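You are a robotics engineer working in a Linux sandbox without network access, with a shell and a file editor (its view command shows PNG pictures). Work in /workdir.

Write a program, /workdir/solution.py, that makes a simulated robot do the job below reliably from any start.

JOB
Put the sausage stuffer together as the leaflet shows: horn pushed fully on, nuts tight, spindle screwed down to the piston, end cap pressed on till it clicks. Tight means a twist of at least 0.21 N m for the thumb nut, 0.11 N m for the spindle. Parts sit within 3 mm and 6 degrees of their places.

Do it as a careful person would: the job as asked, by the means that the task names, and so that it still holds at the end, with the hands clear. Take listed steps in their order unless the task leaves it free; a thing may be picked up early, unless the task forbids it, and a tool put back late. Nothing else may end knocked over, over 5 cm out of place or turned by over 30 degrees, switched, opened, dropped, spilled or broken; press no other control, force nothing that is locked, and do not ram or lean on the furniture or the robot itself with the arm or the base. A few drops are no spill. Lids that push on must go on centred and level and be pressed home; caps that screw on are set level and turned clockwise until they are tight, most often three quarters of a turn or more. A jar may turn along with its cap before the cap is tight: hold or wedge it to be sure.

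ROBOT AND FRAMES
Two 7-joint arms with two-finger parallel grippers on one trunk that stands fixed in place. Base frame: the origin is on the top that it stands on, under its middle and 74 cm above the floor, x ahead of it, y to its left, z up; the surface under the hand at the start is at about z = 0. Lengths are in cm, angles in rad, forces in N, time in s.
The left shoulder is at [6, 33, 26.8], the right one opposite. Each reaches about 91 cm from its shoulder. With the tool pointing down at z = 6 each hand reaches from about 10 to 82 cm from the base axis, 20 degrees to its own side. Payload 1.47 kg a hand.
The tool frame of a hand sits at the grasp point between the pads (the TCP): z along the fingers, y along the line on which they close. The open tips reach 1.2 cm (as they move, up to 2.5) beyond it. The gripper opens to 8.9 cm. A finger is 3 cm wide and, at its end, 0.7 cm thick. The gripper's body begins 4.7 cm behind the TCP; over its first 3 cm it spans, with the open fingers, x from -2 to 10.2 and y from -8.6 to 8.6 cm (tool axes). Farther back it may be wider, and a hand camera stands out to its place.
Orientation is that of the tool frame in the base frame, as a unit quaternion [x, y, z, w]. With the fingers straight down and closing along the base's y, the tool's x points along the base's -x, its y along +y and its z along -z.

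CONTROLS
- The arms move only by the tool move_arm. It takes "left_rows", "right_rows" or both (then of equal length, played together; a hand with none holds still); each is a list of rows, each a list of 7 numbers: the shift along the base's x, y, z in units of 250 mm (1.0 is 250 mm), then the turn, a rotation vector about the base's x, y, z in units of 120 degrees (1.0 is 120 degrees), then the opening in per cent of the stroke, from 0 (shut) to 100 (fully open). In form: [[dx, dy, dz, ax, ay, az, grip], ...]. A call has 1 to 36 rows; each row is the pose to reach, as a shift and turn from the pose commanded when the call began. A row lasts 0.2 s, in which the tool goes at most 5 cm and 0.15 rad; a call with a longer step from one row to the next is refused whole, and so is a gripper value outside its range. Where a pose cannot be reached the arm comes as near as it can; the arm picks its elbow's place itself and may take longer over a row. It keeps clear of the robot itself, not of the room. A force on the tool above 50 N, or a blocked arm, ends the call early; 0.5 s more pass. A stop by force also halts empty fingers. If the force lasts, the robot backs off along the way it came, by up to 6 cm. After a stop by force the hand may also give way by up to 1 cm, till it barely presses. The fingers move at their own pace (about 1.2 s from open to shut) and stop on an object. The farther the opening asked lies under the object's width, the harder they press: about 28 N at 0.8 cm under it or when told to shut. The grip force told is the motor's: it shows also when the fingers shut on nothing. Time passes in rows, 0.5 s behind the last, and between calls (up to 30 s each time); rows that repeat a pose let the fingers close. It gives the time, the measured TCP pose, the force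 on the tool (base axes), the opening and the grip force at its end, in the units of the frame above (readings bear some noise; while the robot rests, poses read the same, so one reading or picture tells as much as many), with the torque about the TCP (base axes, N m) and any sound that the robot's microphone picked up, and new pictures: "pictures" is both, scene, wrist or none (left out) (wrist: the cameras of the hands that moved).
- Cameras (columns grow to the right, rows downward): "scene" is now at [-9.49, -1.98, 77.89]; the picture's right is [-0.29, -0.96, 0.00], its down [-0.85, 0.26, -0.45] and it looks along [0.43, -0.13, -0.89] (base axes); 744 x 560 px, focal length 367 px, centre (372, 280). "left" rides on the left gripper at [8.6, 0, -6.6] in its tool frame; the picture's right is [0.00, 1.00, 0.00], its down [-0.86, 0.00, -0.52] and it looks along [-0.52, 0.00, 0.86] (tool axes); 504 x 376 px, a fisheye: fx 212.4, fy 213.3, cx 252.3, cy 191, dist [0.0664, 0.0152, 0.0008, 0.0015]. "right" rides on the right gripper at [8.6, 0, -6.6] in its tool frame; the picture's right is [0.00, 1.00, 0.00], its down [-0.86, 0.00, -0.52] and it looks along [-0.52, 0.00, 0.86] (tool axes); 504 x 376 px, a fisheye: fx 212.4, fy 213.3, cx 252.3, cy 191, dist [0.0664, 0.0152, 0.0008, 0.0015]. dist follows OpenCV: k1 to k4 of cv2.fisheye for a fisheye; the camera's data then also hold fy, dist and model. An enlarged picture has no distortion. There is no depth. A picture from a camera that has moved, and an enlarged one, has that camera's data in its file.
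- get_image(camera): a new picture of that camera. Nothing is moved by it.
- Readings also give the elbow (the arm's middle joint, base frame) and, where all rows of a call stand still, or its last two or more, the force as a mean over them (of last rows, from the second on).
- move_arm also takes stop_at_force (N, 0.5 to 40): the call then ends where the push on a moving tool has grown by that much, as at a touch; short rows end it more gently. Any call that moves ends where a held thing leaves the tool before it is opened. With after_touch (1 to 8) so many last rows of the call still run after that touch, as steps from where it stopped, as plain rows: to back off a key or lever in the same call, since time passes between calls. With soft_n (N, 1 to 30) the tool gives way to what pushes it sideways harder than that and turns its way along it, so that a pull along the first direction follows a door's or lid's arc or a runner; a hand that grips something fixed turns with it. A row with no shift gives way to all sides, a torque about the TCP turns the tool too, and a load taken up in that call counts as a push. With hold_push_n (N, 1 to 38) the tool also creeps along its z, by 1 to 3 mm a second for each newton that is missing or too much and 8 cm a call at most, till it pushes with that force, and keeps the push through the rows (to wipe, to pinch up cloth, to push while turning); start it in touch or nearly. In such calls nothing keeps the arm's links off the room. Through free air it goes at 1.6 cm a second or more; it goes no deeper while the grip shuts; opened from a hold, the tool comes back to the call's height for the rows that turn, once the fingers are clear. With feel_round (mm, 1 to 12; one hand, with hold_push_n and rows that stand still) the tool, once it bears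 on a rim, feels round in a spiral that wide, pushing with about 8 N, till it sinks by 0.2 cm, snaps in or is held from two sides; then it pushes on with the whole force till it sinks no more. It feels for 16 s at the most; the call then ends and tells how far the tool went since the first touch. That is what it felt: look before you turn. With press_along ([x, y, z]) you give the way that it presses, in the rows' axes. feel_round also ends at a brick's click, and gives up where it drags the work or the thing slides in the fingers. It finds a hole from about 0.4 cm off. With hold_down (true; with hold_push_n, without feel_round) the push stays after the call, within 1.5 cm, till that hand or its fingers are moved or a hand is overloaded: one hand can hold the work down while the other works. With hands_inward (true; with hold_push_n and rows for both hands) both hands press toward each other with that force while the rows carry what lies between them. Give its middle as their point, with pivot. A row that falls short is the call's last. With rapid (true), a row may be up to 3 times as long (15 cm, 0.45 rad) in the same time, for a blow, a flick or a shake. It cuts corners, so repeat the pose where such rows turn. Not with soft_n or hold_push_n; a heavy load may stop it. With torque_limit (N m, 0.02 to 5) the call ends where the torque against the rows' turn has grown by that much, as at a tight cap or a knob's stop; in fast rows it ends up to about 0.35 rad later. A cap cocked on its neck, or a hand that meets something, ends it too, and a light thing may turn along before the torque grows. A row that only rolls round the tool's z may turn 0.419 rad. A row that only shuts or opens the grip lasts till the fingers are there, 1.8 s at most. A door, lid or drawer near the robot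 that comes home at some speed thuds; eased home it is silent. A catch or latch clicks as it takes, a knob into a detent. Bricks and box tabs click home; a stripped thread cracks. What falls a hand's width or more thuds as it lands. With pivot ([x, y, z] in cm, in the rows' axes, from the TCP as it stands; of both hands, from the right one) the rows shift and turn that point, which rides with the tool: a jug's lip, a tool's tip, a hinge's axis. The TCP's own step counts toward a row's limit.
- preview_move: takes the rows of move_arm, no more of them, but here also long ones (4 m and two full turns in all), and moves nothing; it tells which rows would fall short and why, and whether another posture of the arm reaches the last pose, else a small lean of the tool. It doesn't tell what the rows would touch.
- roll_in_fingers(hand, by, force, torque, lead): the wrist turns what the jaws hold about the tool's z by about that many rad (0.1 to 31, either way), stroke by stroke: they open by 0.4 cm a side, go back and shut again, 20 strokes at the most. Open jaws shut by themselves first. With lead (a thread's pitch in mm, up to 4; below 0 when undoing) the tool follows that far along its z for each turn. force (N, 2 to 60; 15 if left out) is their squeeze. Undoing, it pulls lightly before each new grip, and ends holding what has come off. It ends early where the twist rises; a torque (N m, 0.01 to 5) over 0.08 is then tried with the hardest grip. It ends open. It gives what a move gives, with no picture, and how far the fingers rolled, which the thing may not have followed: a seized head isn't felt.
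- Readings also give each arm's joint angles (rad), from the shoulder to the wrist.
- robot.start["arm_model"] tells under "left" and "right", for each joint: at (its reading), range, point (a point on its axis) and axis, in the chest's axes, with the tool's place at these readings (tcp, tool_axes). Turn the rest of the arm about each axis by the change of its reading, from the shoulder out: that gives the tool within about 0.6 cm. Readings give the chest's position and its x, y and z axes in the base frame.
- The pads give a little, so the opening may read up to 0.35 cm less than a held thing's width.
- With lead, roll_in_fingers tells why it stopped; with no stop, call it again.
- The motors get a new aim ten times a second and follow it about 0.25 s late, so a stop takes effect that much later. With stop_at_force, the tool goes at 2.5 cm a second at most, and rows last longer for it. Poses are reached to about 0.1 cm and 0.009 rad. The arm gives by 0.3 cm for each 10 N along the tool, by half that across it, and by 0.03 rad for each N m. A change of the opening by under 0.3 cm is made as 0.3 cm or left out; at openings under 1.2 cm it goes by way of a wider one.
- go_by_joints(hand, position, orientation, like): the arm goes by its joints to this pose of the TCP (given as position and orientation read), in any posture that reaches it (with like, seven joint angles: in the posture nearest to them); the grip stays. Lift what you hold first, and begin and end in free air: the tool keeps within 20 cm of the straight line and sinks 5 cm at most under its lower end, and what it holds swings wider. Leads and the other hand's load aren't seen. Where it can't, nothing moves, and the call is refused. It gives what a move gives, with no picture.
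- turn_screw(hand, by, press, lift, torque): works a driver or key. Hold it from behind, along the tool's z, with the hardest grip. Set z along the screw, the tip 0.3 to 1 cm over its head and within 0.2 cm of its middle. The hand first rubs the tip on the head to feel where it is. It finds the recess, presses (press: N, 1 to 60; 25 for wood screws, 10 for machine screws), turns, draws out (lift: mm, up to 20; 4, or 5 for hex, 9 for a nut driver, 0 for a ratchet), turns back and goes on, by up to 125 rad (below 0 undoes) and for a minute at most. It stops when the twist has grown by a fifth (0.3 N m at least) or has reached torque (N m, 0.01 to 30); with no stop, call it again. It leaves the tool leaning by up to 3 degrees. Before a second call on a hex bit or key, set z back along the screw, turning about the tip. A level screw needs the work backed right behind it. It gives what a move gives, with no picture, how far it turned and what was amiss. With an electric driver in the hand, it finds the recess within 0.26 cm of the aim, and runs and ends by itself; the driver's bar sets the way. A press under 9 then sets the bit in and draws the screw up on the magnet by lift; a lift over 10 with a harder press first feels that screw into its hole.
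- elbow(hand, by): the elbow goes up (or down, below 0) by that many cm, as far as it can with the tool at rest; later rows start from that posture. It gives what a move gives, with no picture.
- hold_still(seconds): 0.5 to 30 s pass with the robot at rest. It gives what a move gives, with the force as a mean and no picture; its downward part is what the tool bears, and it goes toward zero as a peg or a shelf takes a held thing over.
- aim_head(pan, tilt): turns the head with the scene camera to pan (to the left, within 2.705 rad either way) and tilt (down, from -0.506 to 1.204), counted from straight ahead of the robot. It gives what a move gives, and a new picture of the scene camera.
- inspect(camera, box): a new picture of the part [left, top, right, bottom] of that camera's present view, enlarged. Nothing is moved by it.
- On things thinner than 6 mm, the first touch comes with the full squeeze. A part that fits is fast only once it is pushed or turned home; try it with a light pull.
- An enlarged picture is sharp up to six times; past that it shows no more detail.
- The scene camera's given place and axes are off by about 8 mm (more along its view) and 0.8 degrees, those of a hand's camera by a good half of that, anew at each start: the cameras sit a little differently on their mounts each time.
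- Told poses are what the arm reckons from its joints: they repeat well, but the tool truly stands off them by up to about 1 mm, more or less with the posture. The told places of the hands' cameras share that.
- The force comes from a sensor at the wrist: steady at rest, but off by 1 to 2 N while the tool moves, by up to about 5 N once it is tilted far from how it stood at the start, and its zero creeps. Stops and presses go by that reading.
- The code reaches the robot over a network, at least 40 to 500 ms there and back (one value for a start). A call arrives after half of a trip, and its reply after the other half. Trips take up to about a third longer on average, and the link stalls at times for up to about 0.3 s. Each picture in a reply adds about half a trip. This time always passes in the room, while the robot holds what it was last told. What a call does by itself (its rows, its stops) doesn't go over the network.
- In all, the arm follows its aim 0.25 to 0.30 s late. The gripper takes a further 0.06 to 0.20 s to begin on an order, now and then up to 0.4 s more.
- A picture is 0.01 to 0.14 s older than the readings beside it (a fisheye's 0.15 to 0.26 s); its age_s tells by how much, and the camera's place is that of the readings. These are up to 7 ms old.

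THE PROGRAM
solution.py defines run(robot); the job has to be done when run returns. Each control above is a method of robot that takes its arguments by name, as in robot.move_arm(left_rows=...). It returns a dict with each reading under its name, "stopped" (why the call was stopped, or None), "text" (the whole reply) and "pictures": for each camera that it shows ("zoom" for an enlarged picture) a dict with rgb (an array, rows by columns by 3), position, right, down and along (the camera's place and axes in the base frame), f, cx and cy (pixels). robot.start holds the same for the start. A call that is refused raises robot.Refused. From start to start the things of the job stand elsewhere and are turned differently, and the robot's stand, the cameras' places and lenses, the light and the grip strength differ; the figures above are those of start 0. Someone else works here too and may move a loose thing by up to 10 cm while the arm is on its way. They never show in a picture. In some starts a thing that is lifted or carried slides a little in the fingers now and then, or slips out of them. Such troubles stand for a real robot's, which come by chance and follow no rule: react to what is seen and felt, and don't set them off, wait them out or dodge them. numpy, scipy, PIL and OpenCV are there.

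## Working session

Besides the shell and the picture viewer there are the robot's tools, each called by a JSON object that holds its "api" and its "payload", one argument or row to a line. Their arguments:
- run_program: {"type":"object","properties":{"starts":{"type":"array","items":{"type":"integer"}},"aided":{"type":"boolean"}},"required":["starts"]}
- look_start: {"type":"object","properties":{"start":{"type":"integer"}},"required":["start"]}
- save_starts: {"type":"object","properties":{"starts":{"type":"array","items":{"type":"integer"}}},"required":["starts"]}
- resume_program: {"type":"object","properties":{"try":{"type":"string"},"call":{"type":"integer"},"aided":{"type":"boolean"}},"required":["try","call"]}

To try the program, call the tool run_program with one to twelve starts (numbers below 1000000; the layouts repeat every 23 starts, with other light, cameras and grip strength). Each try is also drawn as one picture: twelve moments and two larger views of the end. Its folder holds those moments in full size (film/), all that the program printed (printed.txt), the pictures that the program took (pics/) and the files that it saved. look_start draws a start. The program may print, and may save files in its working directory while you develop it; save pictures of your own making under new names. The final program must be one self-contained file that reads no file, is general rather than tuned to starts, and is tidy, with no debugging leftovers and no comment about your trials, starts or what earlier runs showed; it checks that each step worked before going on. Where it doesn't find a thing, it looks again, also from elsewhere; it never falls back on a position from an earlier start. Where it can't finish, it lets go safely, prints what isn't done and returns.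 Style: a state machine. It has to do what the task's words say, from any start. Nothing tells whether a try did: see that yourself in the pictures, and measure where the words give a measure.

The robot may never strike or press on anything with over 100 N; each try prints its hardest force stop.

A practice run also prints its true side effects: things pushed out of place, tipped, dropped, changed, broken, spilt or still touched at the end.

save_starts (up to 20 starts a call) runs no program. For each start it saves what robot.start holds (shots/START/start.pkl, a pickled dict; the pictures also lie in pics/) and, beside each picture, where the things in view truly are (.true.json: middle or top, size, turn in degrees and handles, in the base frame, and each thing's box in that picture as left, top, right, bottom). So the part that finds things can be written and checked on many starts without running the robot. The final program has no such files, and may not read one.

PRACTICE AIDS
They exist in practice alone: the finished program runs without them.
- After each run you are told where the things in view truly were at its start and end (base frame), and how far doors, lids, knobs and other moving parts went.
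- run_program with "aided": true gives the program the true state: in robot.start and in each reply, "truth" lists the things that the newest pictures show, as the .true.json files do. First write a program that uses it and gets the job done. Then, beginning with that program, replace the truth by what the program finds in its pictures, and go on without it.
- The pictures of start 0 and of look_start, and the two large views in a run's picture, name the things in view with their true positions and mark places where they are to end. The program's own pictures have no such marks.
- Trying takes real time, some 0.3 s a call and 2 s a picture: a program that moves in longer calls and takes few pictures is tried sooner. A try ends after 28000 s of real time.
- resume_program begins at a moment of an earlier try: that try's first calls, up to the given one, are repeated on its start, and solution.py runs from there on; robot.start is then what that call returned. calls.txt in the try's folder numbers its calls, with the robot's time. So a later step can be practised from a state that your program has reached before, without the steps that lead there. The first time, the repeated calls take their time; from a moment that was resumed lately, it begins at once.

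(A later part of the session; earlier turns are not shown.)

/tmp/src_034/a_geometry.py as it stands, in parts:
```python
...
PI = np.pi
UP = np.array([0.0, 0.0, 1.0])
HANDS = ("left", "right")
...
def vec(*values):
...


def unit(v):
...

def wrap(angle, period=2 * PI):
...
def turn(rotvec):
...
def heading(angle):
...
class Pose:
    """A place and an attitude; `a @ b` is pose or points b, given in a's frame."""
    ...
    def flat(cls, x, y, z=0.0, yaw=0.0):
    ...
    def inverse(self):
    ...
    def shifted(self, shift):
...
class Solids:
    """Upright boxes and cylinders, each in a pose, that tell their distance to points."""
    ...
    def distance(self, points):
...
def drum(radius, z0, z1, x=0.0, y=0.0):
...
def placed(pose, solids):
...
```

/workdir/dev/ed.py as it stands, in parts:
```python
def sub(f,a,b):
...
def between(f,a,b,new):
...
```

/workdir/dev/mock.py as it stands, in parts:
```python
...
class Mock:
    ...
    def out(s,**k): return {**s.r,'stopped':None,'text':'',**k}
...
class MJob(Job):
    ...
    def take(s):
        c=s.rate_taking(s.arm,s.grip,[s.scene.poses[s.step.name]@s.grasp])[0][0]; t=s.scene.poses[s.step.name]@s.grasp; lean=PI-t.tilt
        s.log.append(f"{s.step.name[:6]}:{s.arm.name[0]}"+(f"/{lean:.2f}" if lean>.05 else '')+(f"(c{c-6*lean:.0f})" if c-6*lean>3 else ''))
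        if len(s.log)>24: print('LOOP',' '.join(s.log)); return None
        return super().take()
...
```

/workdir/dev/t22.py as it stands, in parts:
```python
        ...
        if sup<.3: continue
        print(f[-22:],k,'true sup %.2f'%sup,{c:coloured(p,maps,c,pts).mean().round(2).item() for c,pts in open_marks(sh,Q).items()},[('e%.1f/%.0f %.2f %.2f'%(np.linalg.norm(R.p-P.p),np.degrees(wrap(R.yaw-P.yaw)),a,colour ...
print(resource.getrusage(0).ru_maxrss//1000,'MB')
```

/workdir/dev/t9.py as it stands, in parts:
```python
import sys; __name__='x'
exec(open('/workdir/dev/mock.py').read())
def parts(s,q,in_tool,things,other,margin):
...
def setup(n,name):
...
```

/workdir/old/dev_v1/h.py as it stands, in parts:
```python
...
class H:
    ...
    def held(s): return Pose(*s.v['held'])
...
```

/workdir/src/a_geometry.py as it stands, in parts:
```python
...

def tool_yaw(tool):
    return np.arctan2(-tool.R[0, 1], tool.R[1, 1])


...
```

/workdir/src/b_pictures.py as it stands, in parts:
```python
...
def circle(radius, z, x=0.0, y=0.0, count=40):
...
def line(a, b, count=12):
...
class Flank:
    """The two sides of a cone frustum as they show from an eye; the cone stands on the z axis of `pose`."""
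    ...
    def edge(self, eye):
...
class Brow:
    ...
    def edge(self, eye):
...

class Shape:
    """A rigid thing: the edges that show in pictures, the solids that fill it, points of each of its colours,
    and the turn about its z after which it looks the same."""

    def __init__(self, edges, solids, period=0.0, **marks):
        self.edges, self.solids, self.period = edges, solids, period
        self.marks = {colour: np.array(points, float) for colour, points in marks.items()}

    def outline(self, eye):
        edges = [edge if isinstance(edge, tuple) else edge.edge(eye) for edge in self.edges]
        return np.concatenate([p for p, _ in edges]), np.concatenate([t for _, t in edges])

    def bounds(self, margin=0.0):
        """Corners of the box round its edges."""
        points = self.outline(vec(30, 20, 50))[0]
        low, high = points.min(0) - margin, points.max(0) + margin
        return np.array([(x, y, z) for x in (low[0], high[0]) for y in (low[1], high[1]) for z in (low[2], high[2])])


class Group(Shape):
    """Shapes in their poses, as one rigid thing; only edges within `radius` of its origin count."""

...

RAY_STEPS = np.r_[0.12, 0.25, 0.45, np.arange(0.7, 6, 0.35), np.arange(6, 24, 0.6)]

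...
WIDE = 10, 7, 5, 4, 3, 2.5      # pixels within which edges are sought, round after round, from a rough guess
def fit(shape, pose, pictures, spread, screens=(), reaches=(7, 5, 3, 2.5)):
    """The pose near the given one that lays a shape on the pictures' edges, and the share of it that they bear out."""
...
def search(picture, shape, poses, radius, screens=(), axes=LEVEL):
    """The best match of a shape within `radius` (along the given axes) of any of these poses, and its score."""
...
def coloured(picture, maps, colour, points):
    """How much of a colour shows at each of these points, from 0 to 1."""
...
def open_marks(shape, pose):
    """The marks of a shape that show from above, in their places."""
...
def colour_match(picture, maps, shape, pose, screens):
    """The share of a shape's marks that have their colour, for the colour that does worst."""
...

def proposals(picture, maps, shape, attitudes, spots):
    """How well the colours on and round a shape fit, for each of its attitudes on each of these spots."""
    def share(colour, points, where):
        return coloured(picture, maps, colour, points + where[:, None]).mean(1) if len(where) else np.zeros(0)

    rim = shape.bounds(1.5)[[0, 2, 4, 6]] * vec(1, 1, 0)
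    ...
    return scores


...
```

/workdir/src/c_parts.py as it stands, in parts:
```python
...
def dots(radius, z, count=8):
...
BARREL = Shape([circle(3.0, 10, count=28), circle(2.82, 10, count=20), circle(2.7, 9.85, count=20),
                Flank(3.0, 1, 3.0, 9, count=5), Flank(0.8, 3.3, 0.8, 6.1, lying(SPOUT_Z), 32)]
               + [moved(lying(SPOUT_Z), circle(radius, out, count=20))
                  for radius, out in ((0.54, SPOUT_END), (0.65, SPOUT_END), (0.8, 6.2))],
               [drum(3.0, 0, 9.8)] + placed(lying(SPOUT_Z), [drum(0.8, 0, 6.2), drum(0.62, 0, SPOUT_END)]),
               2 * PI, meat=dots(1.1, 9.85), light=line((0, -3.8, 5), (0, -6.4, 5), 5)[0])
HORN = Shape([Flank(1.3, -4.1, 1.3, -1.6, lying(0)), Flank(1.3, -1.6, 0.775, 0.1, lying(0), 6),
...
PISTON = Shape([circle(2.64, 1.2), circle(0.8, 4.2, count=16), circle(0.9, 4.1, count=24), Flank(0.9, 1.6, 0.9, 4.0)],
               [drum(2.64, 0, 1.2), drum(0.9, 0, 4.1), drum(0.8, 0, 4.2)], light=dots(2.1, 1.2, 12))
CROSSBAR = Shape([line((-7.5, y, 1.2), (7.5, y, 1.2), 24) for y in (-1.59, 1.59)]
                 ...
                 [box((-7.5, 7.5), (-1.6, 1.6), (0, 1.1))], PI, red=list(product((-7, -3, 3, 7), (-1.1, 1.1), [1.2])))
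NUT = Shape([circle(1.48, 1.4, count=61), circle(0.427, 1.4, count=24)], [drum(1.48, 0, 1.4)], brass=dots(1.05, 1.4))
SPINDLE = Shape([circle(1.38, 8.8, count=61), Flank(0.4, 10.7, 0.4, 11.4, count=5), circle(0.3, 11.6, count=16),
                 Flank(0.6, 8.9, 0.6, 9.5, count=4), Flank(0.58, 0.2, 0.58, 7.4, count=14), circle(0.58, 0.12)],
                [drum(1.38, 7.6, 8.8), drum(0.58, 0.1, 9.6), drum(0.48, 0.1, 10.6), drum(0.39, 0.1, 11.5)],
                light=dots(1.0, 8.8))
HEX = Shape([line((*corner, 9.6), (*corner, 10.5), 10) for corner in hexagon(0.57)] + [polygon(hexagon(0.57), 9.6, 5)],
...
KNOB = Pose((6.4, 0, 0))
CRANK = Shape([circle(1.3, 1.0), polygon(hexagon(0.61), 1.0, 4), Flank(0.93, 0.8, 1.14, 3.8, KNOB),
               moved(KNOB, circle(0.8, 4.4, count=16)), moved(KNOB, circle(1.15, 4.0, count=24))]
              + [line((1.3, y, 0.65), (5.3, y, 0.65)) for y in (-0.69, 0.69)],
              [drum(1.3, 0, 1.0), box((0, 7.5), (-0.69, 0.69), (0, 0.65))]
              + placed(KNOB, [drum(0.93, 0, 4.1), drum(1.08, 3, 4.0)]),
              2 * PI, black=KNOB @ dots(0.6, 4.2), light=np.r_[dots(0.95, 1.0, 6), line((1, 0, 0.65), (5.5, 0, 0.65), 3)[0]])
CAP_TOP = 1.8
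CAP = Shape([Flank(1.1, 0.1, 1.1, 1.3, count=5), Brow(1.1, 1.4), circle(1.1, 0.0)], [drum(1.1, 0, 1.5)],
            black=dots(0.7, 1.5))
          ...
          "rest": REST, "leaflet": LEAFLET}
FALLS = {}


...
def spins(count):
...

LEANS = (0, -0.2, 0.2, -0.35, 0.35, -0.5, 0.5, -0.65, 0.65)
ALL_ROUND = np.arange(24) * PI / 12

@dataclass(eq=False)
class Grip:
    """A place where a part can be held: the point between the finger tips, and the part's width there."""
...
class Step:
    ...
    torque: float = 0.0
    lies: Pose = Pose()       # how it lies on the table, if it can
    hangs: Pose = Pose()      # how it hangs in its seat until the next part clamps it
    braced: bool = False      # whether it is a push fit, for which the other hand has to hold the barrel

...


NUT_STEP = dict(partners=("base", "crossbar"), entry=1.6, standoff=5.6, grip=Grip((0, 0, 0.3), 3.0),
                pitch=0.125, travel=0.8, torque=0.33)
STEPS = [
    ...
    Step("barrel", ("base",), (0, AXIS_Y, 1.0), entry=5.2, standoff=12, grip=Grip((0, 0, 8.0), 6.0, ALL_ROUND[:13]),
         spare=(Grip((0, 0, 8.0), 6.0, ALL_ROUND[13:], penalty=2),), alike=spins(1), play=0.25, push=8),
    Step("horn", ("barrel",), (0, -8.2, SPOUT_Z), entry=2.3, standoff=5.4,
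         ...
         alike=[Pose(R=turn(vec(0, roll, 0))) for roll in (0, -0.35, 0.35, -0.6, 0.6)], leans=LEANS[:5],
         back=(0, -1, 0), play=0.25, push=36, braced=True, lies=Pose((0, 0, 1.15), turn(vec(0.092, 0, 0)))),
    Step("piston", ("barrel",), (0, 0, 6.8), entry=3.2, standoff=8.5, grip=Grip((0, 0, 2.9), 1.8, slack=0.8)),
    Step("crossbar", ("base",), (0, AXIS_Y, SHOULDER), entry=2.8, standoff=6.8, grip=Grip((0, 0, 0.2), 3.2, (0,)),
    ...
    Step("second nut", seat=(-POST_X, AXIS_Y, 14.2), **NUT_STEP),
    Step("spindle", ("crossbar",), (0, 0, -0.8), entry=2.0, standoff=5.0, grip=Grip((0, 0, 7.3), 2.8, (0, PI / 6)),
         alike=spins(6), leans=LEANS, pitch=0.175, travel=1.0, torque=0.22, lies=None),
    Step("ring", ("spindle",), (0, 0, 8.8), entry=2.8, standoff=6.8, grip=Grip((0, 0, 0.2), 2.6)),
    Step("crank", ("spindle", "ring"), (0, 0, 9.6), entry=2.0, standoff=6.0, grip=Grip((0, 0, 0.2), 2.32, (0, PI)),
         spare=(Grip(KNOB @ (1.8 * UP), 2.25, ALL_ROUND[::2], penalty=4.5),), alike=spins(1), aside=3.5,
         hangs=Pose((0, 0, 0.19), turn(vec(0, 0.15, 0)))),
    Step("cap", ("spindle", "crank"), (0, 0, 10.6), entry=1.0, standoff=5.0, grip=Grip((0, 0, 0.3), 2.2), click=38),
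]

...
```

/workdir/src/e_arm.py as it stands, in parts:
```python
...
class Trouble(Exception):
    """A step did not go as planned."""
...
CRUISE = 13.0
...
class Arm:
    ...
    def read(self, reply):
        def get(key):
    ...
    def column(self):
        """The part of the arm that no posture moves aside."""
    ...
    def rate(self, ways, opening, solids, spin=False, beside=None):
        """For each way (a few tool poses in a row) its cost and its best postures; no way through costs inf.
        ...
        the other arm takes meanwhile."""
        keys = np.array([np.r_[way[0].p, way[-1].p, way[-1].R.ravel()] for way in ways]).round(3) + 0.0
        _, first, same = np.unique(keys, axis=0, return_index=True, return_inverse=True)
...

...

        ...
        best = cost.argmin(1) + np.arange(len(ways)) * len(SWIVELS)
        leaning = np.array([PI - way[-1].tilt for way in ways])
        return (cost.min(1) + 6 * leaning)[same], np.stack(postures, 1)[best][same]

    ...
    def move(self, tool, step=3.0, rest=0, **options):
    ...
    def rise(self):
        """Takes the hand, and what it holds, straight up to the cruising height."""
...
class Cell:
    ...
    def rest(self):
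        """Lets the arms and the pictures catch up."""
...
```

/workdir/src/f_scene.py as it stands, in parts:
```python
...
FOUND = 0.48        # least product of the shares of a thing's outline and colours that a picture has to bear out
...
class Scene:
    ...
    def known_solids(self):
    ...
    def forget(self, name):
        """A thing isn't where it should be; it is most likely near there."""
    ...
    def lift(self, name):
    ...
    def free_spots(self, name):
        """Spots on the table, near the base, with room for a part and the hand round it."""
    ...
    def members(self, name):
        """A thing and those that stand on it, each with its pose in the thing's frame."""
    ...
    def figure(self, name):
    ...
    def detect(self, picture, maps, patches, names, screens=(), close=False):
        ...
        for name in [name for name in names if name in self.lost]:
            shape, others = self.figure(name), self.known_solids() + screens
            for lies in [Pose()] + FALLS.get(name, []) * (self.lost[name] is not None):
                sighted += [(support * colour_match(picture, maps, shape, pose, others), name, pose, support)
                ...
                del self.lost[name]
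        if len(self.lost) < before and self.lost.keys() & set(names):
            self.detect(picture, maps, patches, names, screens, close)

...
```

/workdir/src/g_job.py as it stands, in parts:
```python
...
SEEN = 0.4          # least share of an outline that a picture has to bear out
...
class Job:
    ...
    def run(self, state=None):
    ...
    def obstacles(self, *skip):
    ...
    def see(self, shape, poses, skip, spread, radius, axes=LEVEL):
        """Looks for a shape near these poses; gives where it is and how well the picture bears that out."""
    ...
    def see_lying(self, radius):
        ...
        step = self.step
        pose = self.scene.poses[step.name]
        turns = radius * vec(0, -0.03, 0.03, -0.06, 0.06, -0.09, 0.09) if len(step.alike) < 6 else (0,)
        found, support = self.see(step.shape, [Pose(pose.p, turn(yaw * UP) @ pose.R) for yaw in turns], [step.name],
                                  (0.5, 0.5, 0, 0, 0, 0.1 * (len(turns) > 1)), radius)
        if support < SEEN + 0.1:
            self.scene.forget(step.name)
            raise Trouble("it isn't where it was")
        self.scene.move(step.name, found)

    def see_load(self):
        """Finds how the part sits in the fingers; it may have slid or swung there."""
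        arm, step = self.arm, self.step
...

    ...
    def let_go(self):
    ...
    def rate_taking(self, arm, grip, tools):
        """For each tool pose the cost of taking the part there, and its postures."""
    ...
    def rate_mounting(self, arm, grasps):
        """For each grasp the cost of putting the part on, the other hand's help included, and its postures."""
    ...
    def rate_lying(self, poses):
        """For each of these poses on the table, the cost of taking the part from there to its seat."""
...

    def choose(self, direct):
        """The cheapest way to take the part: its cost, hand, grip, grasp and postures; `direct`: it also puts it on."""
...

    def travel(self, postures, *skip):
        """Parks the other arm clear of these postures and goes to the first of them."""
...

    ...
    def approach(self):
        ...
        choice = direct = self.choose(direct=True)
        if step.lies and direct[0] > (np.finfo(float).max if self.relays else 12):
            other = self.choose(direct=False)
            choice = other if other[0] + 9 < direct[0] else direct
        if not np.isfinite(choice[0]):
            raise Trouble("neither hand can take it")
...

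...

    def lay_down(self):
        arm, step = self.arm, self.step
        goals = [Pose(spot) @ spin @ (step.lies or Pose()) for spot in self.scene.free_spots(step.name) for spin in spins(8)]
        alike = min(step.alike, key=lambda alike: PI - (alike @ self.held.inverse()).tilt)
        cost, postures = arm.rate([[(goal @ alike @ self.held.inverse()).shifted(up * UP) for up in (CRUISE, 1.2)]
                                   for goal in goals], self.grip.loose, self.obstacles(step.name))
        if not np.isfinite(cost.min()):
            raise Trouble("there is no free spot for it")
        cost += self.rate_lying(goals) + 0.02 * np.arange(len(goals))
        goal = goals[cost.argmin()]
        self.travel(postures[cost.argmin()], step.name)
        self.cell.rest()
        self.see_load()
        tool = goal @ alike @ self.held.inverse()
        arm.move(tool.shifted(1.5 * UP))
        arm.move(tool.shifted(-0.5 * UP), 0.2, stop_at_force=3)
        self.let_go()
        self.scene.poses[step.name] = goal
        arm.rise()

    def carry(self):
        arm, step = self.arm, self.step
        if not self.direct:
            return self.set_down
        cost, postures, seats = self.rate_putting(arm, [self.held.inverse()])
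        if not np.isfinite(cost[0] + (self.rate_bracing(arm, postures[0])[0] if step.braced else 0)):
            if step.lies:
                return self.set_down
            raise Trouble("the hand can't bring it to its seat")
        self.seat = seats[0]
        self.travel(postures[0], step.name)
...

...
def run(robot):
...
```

```bash
cd /workdir; export OMP_NUM_THREADS=1; python - <<'EOF'
exec(open('dev/ed.py').read())
between(B,"class Shape:","    def bounds(self",'''class Shape:
    """A rigid thing: the edges that show from above, the solids that fill it, the turn about its z after which it
    looks the same, the further edges that tell it from the side, and points of each of its colours."""

    lies = Pose()

    def __init__(self, edges, solids, period=0.0, sides=(), **marks):
        self.edges, self.solids, self.period, self.sides = edges, solids, period, list(sides)
        self.marks = {colour: np.array(points, float) for colour, points in marks.items()}

    def outline(self, eye):
        edges = self.edges + self.sides * bool(unit(eye)[2] < 0.5)
        edges = [edge if isinstance(edge, tuple) else edge.edge(eye) for edge in edges]
        return np.concatenate([p for p, _ in edges]), np.concatenate([t for _, t in edges])

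    def resting(self, R):
        """The pose with this attitude in which it just touches the table."""
        return Pose(UP * max(np.abs(own.R[2]) @ half + radius * np.sin(own.tilt) - own.p[2]
                             for own, half, radius in placed(Pose(R=R), self.solids)), R)

''')
sub(B,'''RAY_STEPS =''','''class Fallen(Group):
    """A shape tipped over by `tilt` toward `side`, with the middle of its marks over the origin. The marks are
    given inside of it, and lifted to its top."""

    def __init__(self, shape, tilt, side=0.0, **marks):
        lies = shape.resting(turn(tilt * heading(side + PI / 2)))
        self.lies = lies.shifted(-np.mean(lies @ np.concatenate(list(marks.values())), 0) * vec(1, 1, 0))
        super().__init__([(shape, self.lies)])
        columns = {colour: (self.lies @ points)[:, None] + np.arange(6, 0, -0.05)[:, None] * UP
                   for colour, points in marks.items()}
        self.marks = {colour: np.array([column[np.argmax(Solids(self.solids).distance(column) < 0.05)] for column in some])
                      for colour, some in columns.items()}


RAY_STEPS =''')
between(B,"def proposals(",None,'''def proposals(picture, maps, shape, yaws, spots):
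    """How well the colours on and round a shape fit, for each of these turns on each of these spots."""
    def share(colour, points, where):
        return coloured(picture, maps, colour, points + where[:, None]).mean(1) if len(where) else np.zeros(0)

    rim = shape.bounds(1.5)[[0, 2, 4, 6]] * vec(1, 1, 0)
    rim = np.r_[rim, (rim + rim[[1, 3, 0, 2]]) / 2]
    scores = np.zeros((len(yaws), len(spots)))
    for row, yaw in zip(scores, yaws):
        marks = open_marks(shape, Pose.flat(0, 0, 0, yaw))
        alive, score = np.arange(len(spots)), np.ones(len(spots))
        for colour, points in marks.items():
            for some, least in ((points[::3], 0.1), (points, 0.4)):
                match = share(colour, some, spots[alive])
                alive, score, match = alive[match > least], score[match > least], match[match > least]
            score = np.minimum(score, match)
        around = 0 if "wood" in marks else share(next(iter(marks)), Pose.flat(0, 0, 0, yaw) @ rim, spots[alive])
        row[alive] = score * (1 - 0.8 * around)
    return scores


def sightings(picture, maps, shape, spots, screens):
    """Poses in which a shape may lie on these spots: proposed by its colours, then laid on the picture's edges.
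    Each comes with the share of its outline that is borne out."""
    size, period = np.abs(shape.bounds()[:, :2]).max(), shape.period
    yaws = np.arange(0, max(period, 0.1), PI / 12)
    scores = proposals(picture, maps, shape, yaws, spots)
    turns = np.linspace(-0.2, 0.2, 3 + 2 * int(size / 2)) if period else (0,)
    large = size > 9        # enough to show how far the camera is off its told height and tilt
    spread = np.r_[0.5 + large, 0.5 + large, vec(1.2, 0.012, 0.012) * large, 0.1 * bool(period)]
    found, least = [], max(0.3, 0.55 * scores.max(initial=0))
    while scores.max(initial=0) > least and len(found) < 10:
        row, index = np.unravel_index(scores.argmax(), scores.shape)
        poses = [Pose.flat(*spots[index], yaws[row] + more) for more in turns]
        pose = search(picture, shape, poses, 0.7 + 0.15 * size, screens)[0]
        pose, support = fit(shape, pose, [picture], spread, screens, WIDE if large else WIDE[3:])
        found.append((Pose.flat(*pose.p[:2], spots[index, 2], pose.yaw), support))
        scores[np.ix_(np.abs(wrap(yaws - yaws[row], period or 1)) < 0.4,
                      np.linalg.norm(spots - spots[index], axis=1) < 1.2 + 0.25 * size)] = 0
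    return found
''')
sub(C,"               2 * PI, meat=dots","               2 * PI, [circle(3.0, 0), Flank(3.0, 0, 3.0, 10, count=20)],\n               meat=dots")
sub(C,"drum(0.8, 0, 4.2)], light=dots(2.1, 1.2, 12))","drum(0.8, 0, 4.2)], sides=[circle(2.64, 0)],\n               light=dots(2.1, 1.2, 12))")
sub(C,"[drum(1.48, 0, 1.4)], brass=dots(1.05, 1.4))","[drum(1.48, 0, 1.4)],\n            sides=[circle(1.48, 0, count=61), Flank(1.48, 0, 1.48, 1.4)], brass=dots(1.05, 1.4))")
sub(C,"                light=dots(1.0, 8.8))","                sides=[circle(1.38, 7.6), Flank(0.58, 0.2, 0.58, 7.4, count=25)], light=dots(1.0, 8.8))")
sub(C,"              2 * PI, black=KNOB @","              2 * PI, [circle(1.3, 0), Flank(0.93, 0.8, 1.14, 3.8, KNOB, 15)],\n              black=KNOB @")
sub(C,"FALLS = {}\n",'''
NUT_FALLS = [Fallen(NUT, PI / 2, brass=list(product([0], (-0.8, 0, 0.8), (0.4, 1.0))))]
BARREL_SIDES = -0.37, PI + 0.37     # it rolls until its spout touches the table
FALLS = {
    "barrel": [Fallen(BARREL, PI / 2, side, light=np.r_[line((0, 0, 0), (0, 0, 10), 6)[0], line((0, -3, 4.2), (0, -7, 4.2), 3)[0]])
               for side in BARREL_SIDES],
    "piston": [Fallen(PISTON, tilt, light=[(0, -1.5, 0.6), (0, 1.5, 0.6), (-1.5, 0, 0.6), (0, 0, 2.8), (0, 0, 3.6)])
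               for tilt in (PI / 2, 2.11)],
    "first nut": NUT_FALLS, "second nut": NUT_FALLS,
    "spindle": [Fallen(SPINDLE, 1.465, light=[(0, -0.7, 8.2), (0, 0.7, 8.2)] + [(0, 0, z) for z in (4.5, 6, 8.2, 9.8)])],
    "crank": [Fallen(CRANK, PI / 2, side, black=KNOB @ list(product((-0.4, 0.4), [0], (2, 3.4))),
                     light=[(x, 0, 0.4) for x in (-0.6, 0, 0.6, 2.5)]) for side in (-PI / 2, PI / 2)],
    "cap": [Fallen(CAP, PI / 2, black=list(product([0], (-0.5, 0, 0.5), (0.4, 1.2))))],
}
''')
sub(C,"LEANS = (0, -0.2, 0.2, -0.35, 0.35, -0.5, 0.5, -0.65, 0.65)","LEANS = (0, -0.2, 0.2, -0.35, 0.35, -0.5, 0.5, -0.65, 0.65, -0.8, 0.8)")
sub(C,'''@dataclass(eq=False)
class Step:''','''def righting(middle, width, side=0.0, leans=(0.62, 0.8, 0.95)):
    """Slanting grips for a part that has tipped over toward `side`; `middle` is the middle of the finger tips."""
    return tuple(Grip(middle - 0.3 * heading(side) - 1.5 * np.sin(lean) * UP, width, (side + PI * flip,), corner=0,
                      leans=(-lean if flip else lean,), penalty=3) for lean in leans for flip in (False, True))


@dataclass(eq=False)
class Step:''')
sub(C,"    lies: Pose = Pose()       # how it lies on the table, if it can\n","    lies: tuple = (0, 0, 0)   # the turn with which it lies on the table\n    relay: float = 9.0        # the cost of laying it down to take it anew\n")
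sub(C,"grip=Grip((0, 0, 0.3), 3.0),\n","grip=Grip((0, 0, 0.3), 3.0),\n                spare=righting(0.4 * UP, 3.0), ")
sub(C,"spare=righting(0.4 * UP, 3.0),                 pitch","spare=righting(0.4 * UP, 3.0), pitch")
sub(C,"spare=(Grip((0, 0, 8.0), 6.0, ALL_ROUND[13:], penalty=2),), alike=spins(1)","spare=sum((righting(7 * UP, 6.0, side) for side in BARREL_SIDES), (Grip((0, 0, 8.0), 6.0, ALL_ROUND[13:]),)),\n         alike=spins(1)")
sub(C,"lies=Pose((0, 0, 1.15), turn(vec(0.092, 0, 0))))","lies=(0.092, 0, 0))")
sub(C,"grip=Grip((0, 0, 2.9), 1.8, slack=0.8)),","grip=Grip((0, 0, 2.9), 1.8, slack=0.8),\n         spare=righting(2.9 * UP, 1.8, leans=(0.8, 1.2, 1.45))),")
sub(C,'''grip=Grip((0, 0, 7.3), 2.8, (0, PI / 6)),
         alike=spins(6), leans=LEANS, pitch=0.175, travel=1.0, torque=0.22, lies=None),''','''grip=Grip((0, 0, 6.7), 2.8, (0,), corner=0),
         leans=LEANS, pitch=0.175, travel=1.0, torque=0.22, lies=(0, 1.465, 0), relay=40),''')
sub(C,"spare=(Grip(KNOB @ (1.8 * UP), 2.25, ALL_ROUND[::2], penalty=4.5),), alike=spins(1), aside=3.5,\n         hangs","spare=(Grip(KNOB @ (1.8 * UP), 2.25, ALL_ROUND[::2], penalty=4.5),)\n         + righting(KNOB @ (2.4 * UP), 2.25, -PI / 2) + righting(KNOB @ (2.4 * UP), 2.25, PI / 2),\n         alike=spins(1), aside=3.5, hangs")
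sub(C,"grip=Grip((0, 0, 0.3), 2.2), click=38),","grip=Grip((0, 0, 0.3), 2.2),\n         spare=righting(0.4 * UP, 2.2), click=38),")
sub(A,'''def tool_yaw(tool):''','''def tool_lean(tool):
    return PI - tool.tilt


def tool_yaw(tool):''')
sub(E,'''        keys = np.array([np.r_[way[0].p''','''        leaning = np.array([tool_lean(way[-1]) for way in ways])
        keys = np.array([np.r_[way[0].p''')
sub(E,'''        leaning = np.array([PI - way[-1].tilt for way in ways])
        return (cost.min(1) + 6 * leaning)[same], np.stack''','''        return cost.min(1)[same] + np.where(leaning < 1.0, 6 * leaning, np.inf), np.stack''')
between(F,"            shape, others = self.figure(name), self.known_solids() + screens\n            for lies","        if len(self.lost) < before",'''            others = self.known_solids() + screens
            for shape in [self.figure(name)] + FALLS.get(name, []) * (self.lost[name] is not None):
                sighted += [(support * colour_match(picture, maps, shape, pose, others), name, shape, pose, support)
                            for pose, support in sightings(picture, maps, shape, level, others)]
        for score, name, shape, pose, support in sorted(sighted, key=lambda one: 0.1 * one[2].lies.tilt - one[0]):
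            if name not in self.lost or score < FOUND:
                continue
            others = self.known_solids()
            missed = not close and self.lost[name] is not None and np.linalg.norm(pose.p - self.lost[name]) < 1
            if (not missed and Solids(others).distance(Solids(placed(pose, shape.solids)).centre).min() > 0.1
                    and support * colour_match(picture, maps, shape, pose, others + screens) > FOUND):
                self.poses.update({other: pose @ shape.lies @ own for other, own in self.members(name).items()})
                del self.lost[name]
''')
between(G,"        pose = self.scene.poses[step.name]\n        turns = radius","    def see_load",'''        pose = self.scene.poses[step.name]
        turning = step.shape.period or pose.tilt > 0.2
        turns = radius * vec(0, -0.03, 0.03, -0.06, 0.06, -0.09, 0.09) if turning else (0,)
        found, support = self.see(Group([(step.shape, Pose(R=pose.R))]), [Pose.flat(*pose.p, yaw) for yaw in turns],
                                  [step.name], (0.5, 0.5, 0, 0, 0, 0.1 * bool(turning)), radius)
        if support < SEEN + 0.1:
            self.scene.forget(step.name)
            raise Trouble("it isn't where it was")
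        self.scene.move(step.name, found @ Pose(R=pose.R))

''')
between(G,"    def choose(self","    def travel(self",'''    def laying(self, grasp):
        """The part's pose in which this grasp lets it go on the table, and how far that is tipped from lying flat."""
        step = self.step
        lies = min((Pose(R=turn(step.lies)) @ alike for alike in step.alike), key=lambda lies: tool_lean(lies @ grasp))
        tool = lies @ grasp
        tipped = max(tool_lean(tool) - (0.8 if tool.R[2, 0] < 0 else 0.96), 0)
        return step.shape.resting(turn(tipped * unit(np.cross(UP, tool.R[:, 2]))) @ lies.R), tipped

    def choose(self, direct):
        """The cheapest way to take the part: its cost, hand, grip, grasp and postures; `direct`: it also puts it on."""
        step, best = self.step, (np.inf,)
        for arm, grip in product(self.cell.arms.values(), (step.grip,) + (() if direct else step.spare)):
            plain = grip.grasps(step.leans if direct else grip.leans)
            grasps = [alike @ grasp for grasp, alike in product(plain, step.alike)]
            cost, postures = self.rate_taking(arm, grip, [self.scene.poses[step.name] @ grasp for grasp in grasps])
            if not direct:
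                cost += np.repeat([20 * self.laying(grasp)[1] for grasp in plain], len(step.alike))
            elif np.isfinite(cost.min()):
                more, then = (np.repeat(rated, len(step.alike), 0) for rated in self.rate_mounting(arm, plain))
                cost, postures = cost + more, np.concatenate([postures, then], 1)
            for name, posture in self.failed:
                cost += (name == arm.name) * (1 + 4 * (np.abs(postures[:, 0] - posture).max(1) < 0.4))
            if cost.min() < best[0]:
                best = cost.min(), arm, grip, grasps[cost.argmin()], postures[cost.argmin()]
        return best

''')
sub(G,'''        if step.lies and direct[0] > (np.finfo(float).max if self.relays else 12):
            other = self.choose(direct=False)
            choice = other if other[0] + 9 < direct[0] else direct
''','''        relay = step.relay + 100 * self.relays
        if direct[0] > relay + 3:
            other = self.choose(direct=False)
            choice = other if other[0] + relay < direct[0] else direct
''')
between(G,"    def lay_down(self","    def carry(self",'''    def lay_down(self):
        arm, step = self.arm, self.step
        lies = step.shape.resting(turn(step.lies))
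        places = [Pose(spot) @ spin for spot in self.scene.free_spots(step.name) for spin in spins(8)]
        tool = self.laying(self.held.inverse())[0] @ self.held.inverse()
        cost, postures = arm.rate([[(place @ tool).shifted(up * UP) for up in (CRUISE, 1.2)] for place in places],
                                  self.grip.loose, self.obstacles(step.name))
        if not np.isfinite(cost.min()):
            raise Trouble("there is no free spot for it")
        cost += self.rate_lying([place @ lies for place in places]) + 0.02 * np.arange(len(places))
        place = places[cost.argmin()]
        self.travel(postures[cost.argmin()], step.name)
        self.cell.rest()
        self.see_load()
        tool = place @ self.laying(self.held.inverse())[0] @ self.held.inverse()
        arm.move(tool.shifted(2 * UP), stop_at_force=8)
        arm.move(tool.shifted(-0.5 * UP), 0.2, stop_at_force=3)
        self.let_go()
        self.scene.poses[step.name] = place @ lies
        arm.rise()

''')
sub(G,'''            if step.lies:
                return self.set_down
            raise Trouble("the hand can't bring it to its seat")
''','''            return self.set_down
''')
sub('dev/mock.py',"lean=PI-t.tilt","lean=tool_lean(t)")
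EOF
sed -i 's/sightings(p,maps,sh,Pose(),spots/sightings(p,maps,sh,spots/' dev/t22.py; grep -n "alike" src/g_job.py | cut -c1-170; cat > /tmp/a.py <<'EOF'
exec(open('/workdir/dev/t9.py').read()); np.set_printoptions(precision=2,suppress=True,linewidth=200)
for n in (17,):
  for k,F in FALLS.items():
    for f in F:
      for yaw in (0,2,4):
        j=setup(n,k); j.calibrated=list(HANDS); j.scene.lift(k); sp=j.scene.free_spots(k)[5]; j.scene.poses[k]=Pose.flat(*sp,yaw)@f.lies; j.todo=j.todo[:1]
        j.run(j.approach); print(k,round(f.lies.tilt,2),yaw,j.log)
EOF
timeout 570 python /tmp/a.py 2>&1 | grep -v "put together" | cut -c1-200
```

```text
199:        seats = [self.scene.poses[step.partners[0]] @ Pose(step.seat) @ alike for alike in step.alike]
240:        lies = min((Pose(R=turn(step.lies)) @ alike for alike in step.alike), key=lambda lies: tool_lean(lies @ grasp))
250:            grasps = [alike @ grasp for grasp, alike in product(plain, step.alike)]
253:                cost += np.repeat([20 * self.laying(grasp)[1] for grasp in plain], len(step.alike))
255:                more, then = (np.repeat(rated, len(step.alike), 0) for rated in self.rate_mounting(arm, plain))
593:        tool = min((self.seat.shifted(short * self.back) @ alike @ self.grasp for alike in step.alike),
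barrel 1.57 0 ['barrel:l/0.78', '[put cinf]', 'barrel:l']
barrel 1.57 2 ['barrel:l/0.62', '[put cinf]', 'barrel:l']
barrel 1.57 4 ['barrel:r/0.78', '[put cinf]', 'barrel:r']
barrel 1.57 0 ['barrel:r/0.84', '[put cinf]', 'barrel:r']
barrel 1.57 2 ['barrel:l/0.78', '[put cinf]', 'barrel:l']
barrel 1.57 4 ['barrel:l/0.85', '[put cinf]', 'barrel:l']
piston 1.57 0 ['piston:l/0.81', '[put c6]', 'piston:l']
piston 1.57 2 ['piston:l/0.81', '[put c6]', 'piston:l']
piston 1.57 4 ['piston:r/0.77', '[put c6]', 'piston:r']
piston 2.11 0 ['piston:l/0.66', '[put cinf]', 'piston:l']
piston 2.11 2 ['piston:l/0.91(c11)', '[put cinf]', 'piston:r']
piston 2.11 4 ['piston:r/0.66', '[put cinf]', 'piston:l']
first nut: neither hand can take it
first nut: neither hand can take it
first nut: neither hand can take it
first nut: neither hand can take it
first nut: neither hand can take it
first nut: neither hand can take it
Not done: first nut
first nut 1.57 0 []
first nut 1.57 2 ['first :l/0.95(c7)', '[put c11]', 'first :l']
first nut 1.57 4 ['first :l/0.62', '[put cinf]', 'first :l']
second nut 1.57 0 ['second:r/0.62', '[put cinf]', 'second:r']
second nut 1.57 2 ['second:r/0.62(c3)', '[put cinf]', 'second:r']
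second nut 1.57 4 ['second:l/0.62', '[put cinf]', 'second:l']
spindle 1.46 0 ['spindl:l/0.67', '[put c6]']
spindle 1.46 2 ['spindl:r/0.67', '[put c5]']
spindle 1.46 4 ['spindl:l/0.67', '[put c6]']
crank 1.57 0 ['crank:r/0.62', '[put c7]', 'crank:l']
crank 1.57 2 ['crank:r/0.62(c3)', '[put c7]', 'crank:l']
crank 1.57 4 ['crank:l/0.62', '[put c7]', 'crank:r']
crank 1.57 0 ['crank:l/0.62', '[put c7]', 'crank:r']
crank: neither hand can take it
crank: neither hand can take it
crank: neither hand can take it
crank: neither hand can take it
crank: neither hand can take it
crank: neither hand can take it
Not done: crank
crank 1.57 2 []
crank 1.57 4 ['crank:r/0.62', '[put c7]', 'crank:l']
cap 1.57 0 ['cap:r/0.62', '[put c7]', 'cap:l']
cap 1.57 2 ['cap:r/0.77', '[put c5]', 'cap:r']
cap 1.57 4 ['cap:l/0.62(c8)', '[put c7]', 'cap:l']
```

```bash
cd /workdir; ls; wc -l src/*.py; free -m
```

```text
dev
old
pics
runs
shots
solution.py
src
start0
tab.py
tab.txt
   124 src/a_geometry.py
   407 src/b_pictures.py
   232 src/c_parts.py
   130 src/d_kinematics.py
   293 src/e_arm.py
   218 src/f_scene.py
   629 src/g_job.py
  2033 total
               total        used        free      shared  buff/cache   available
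Mem:            3984         325        3504          13         386        3659
Swap:              0           0           0
```

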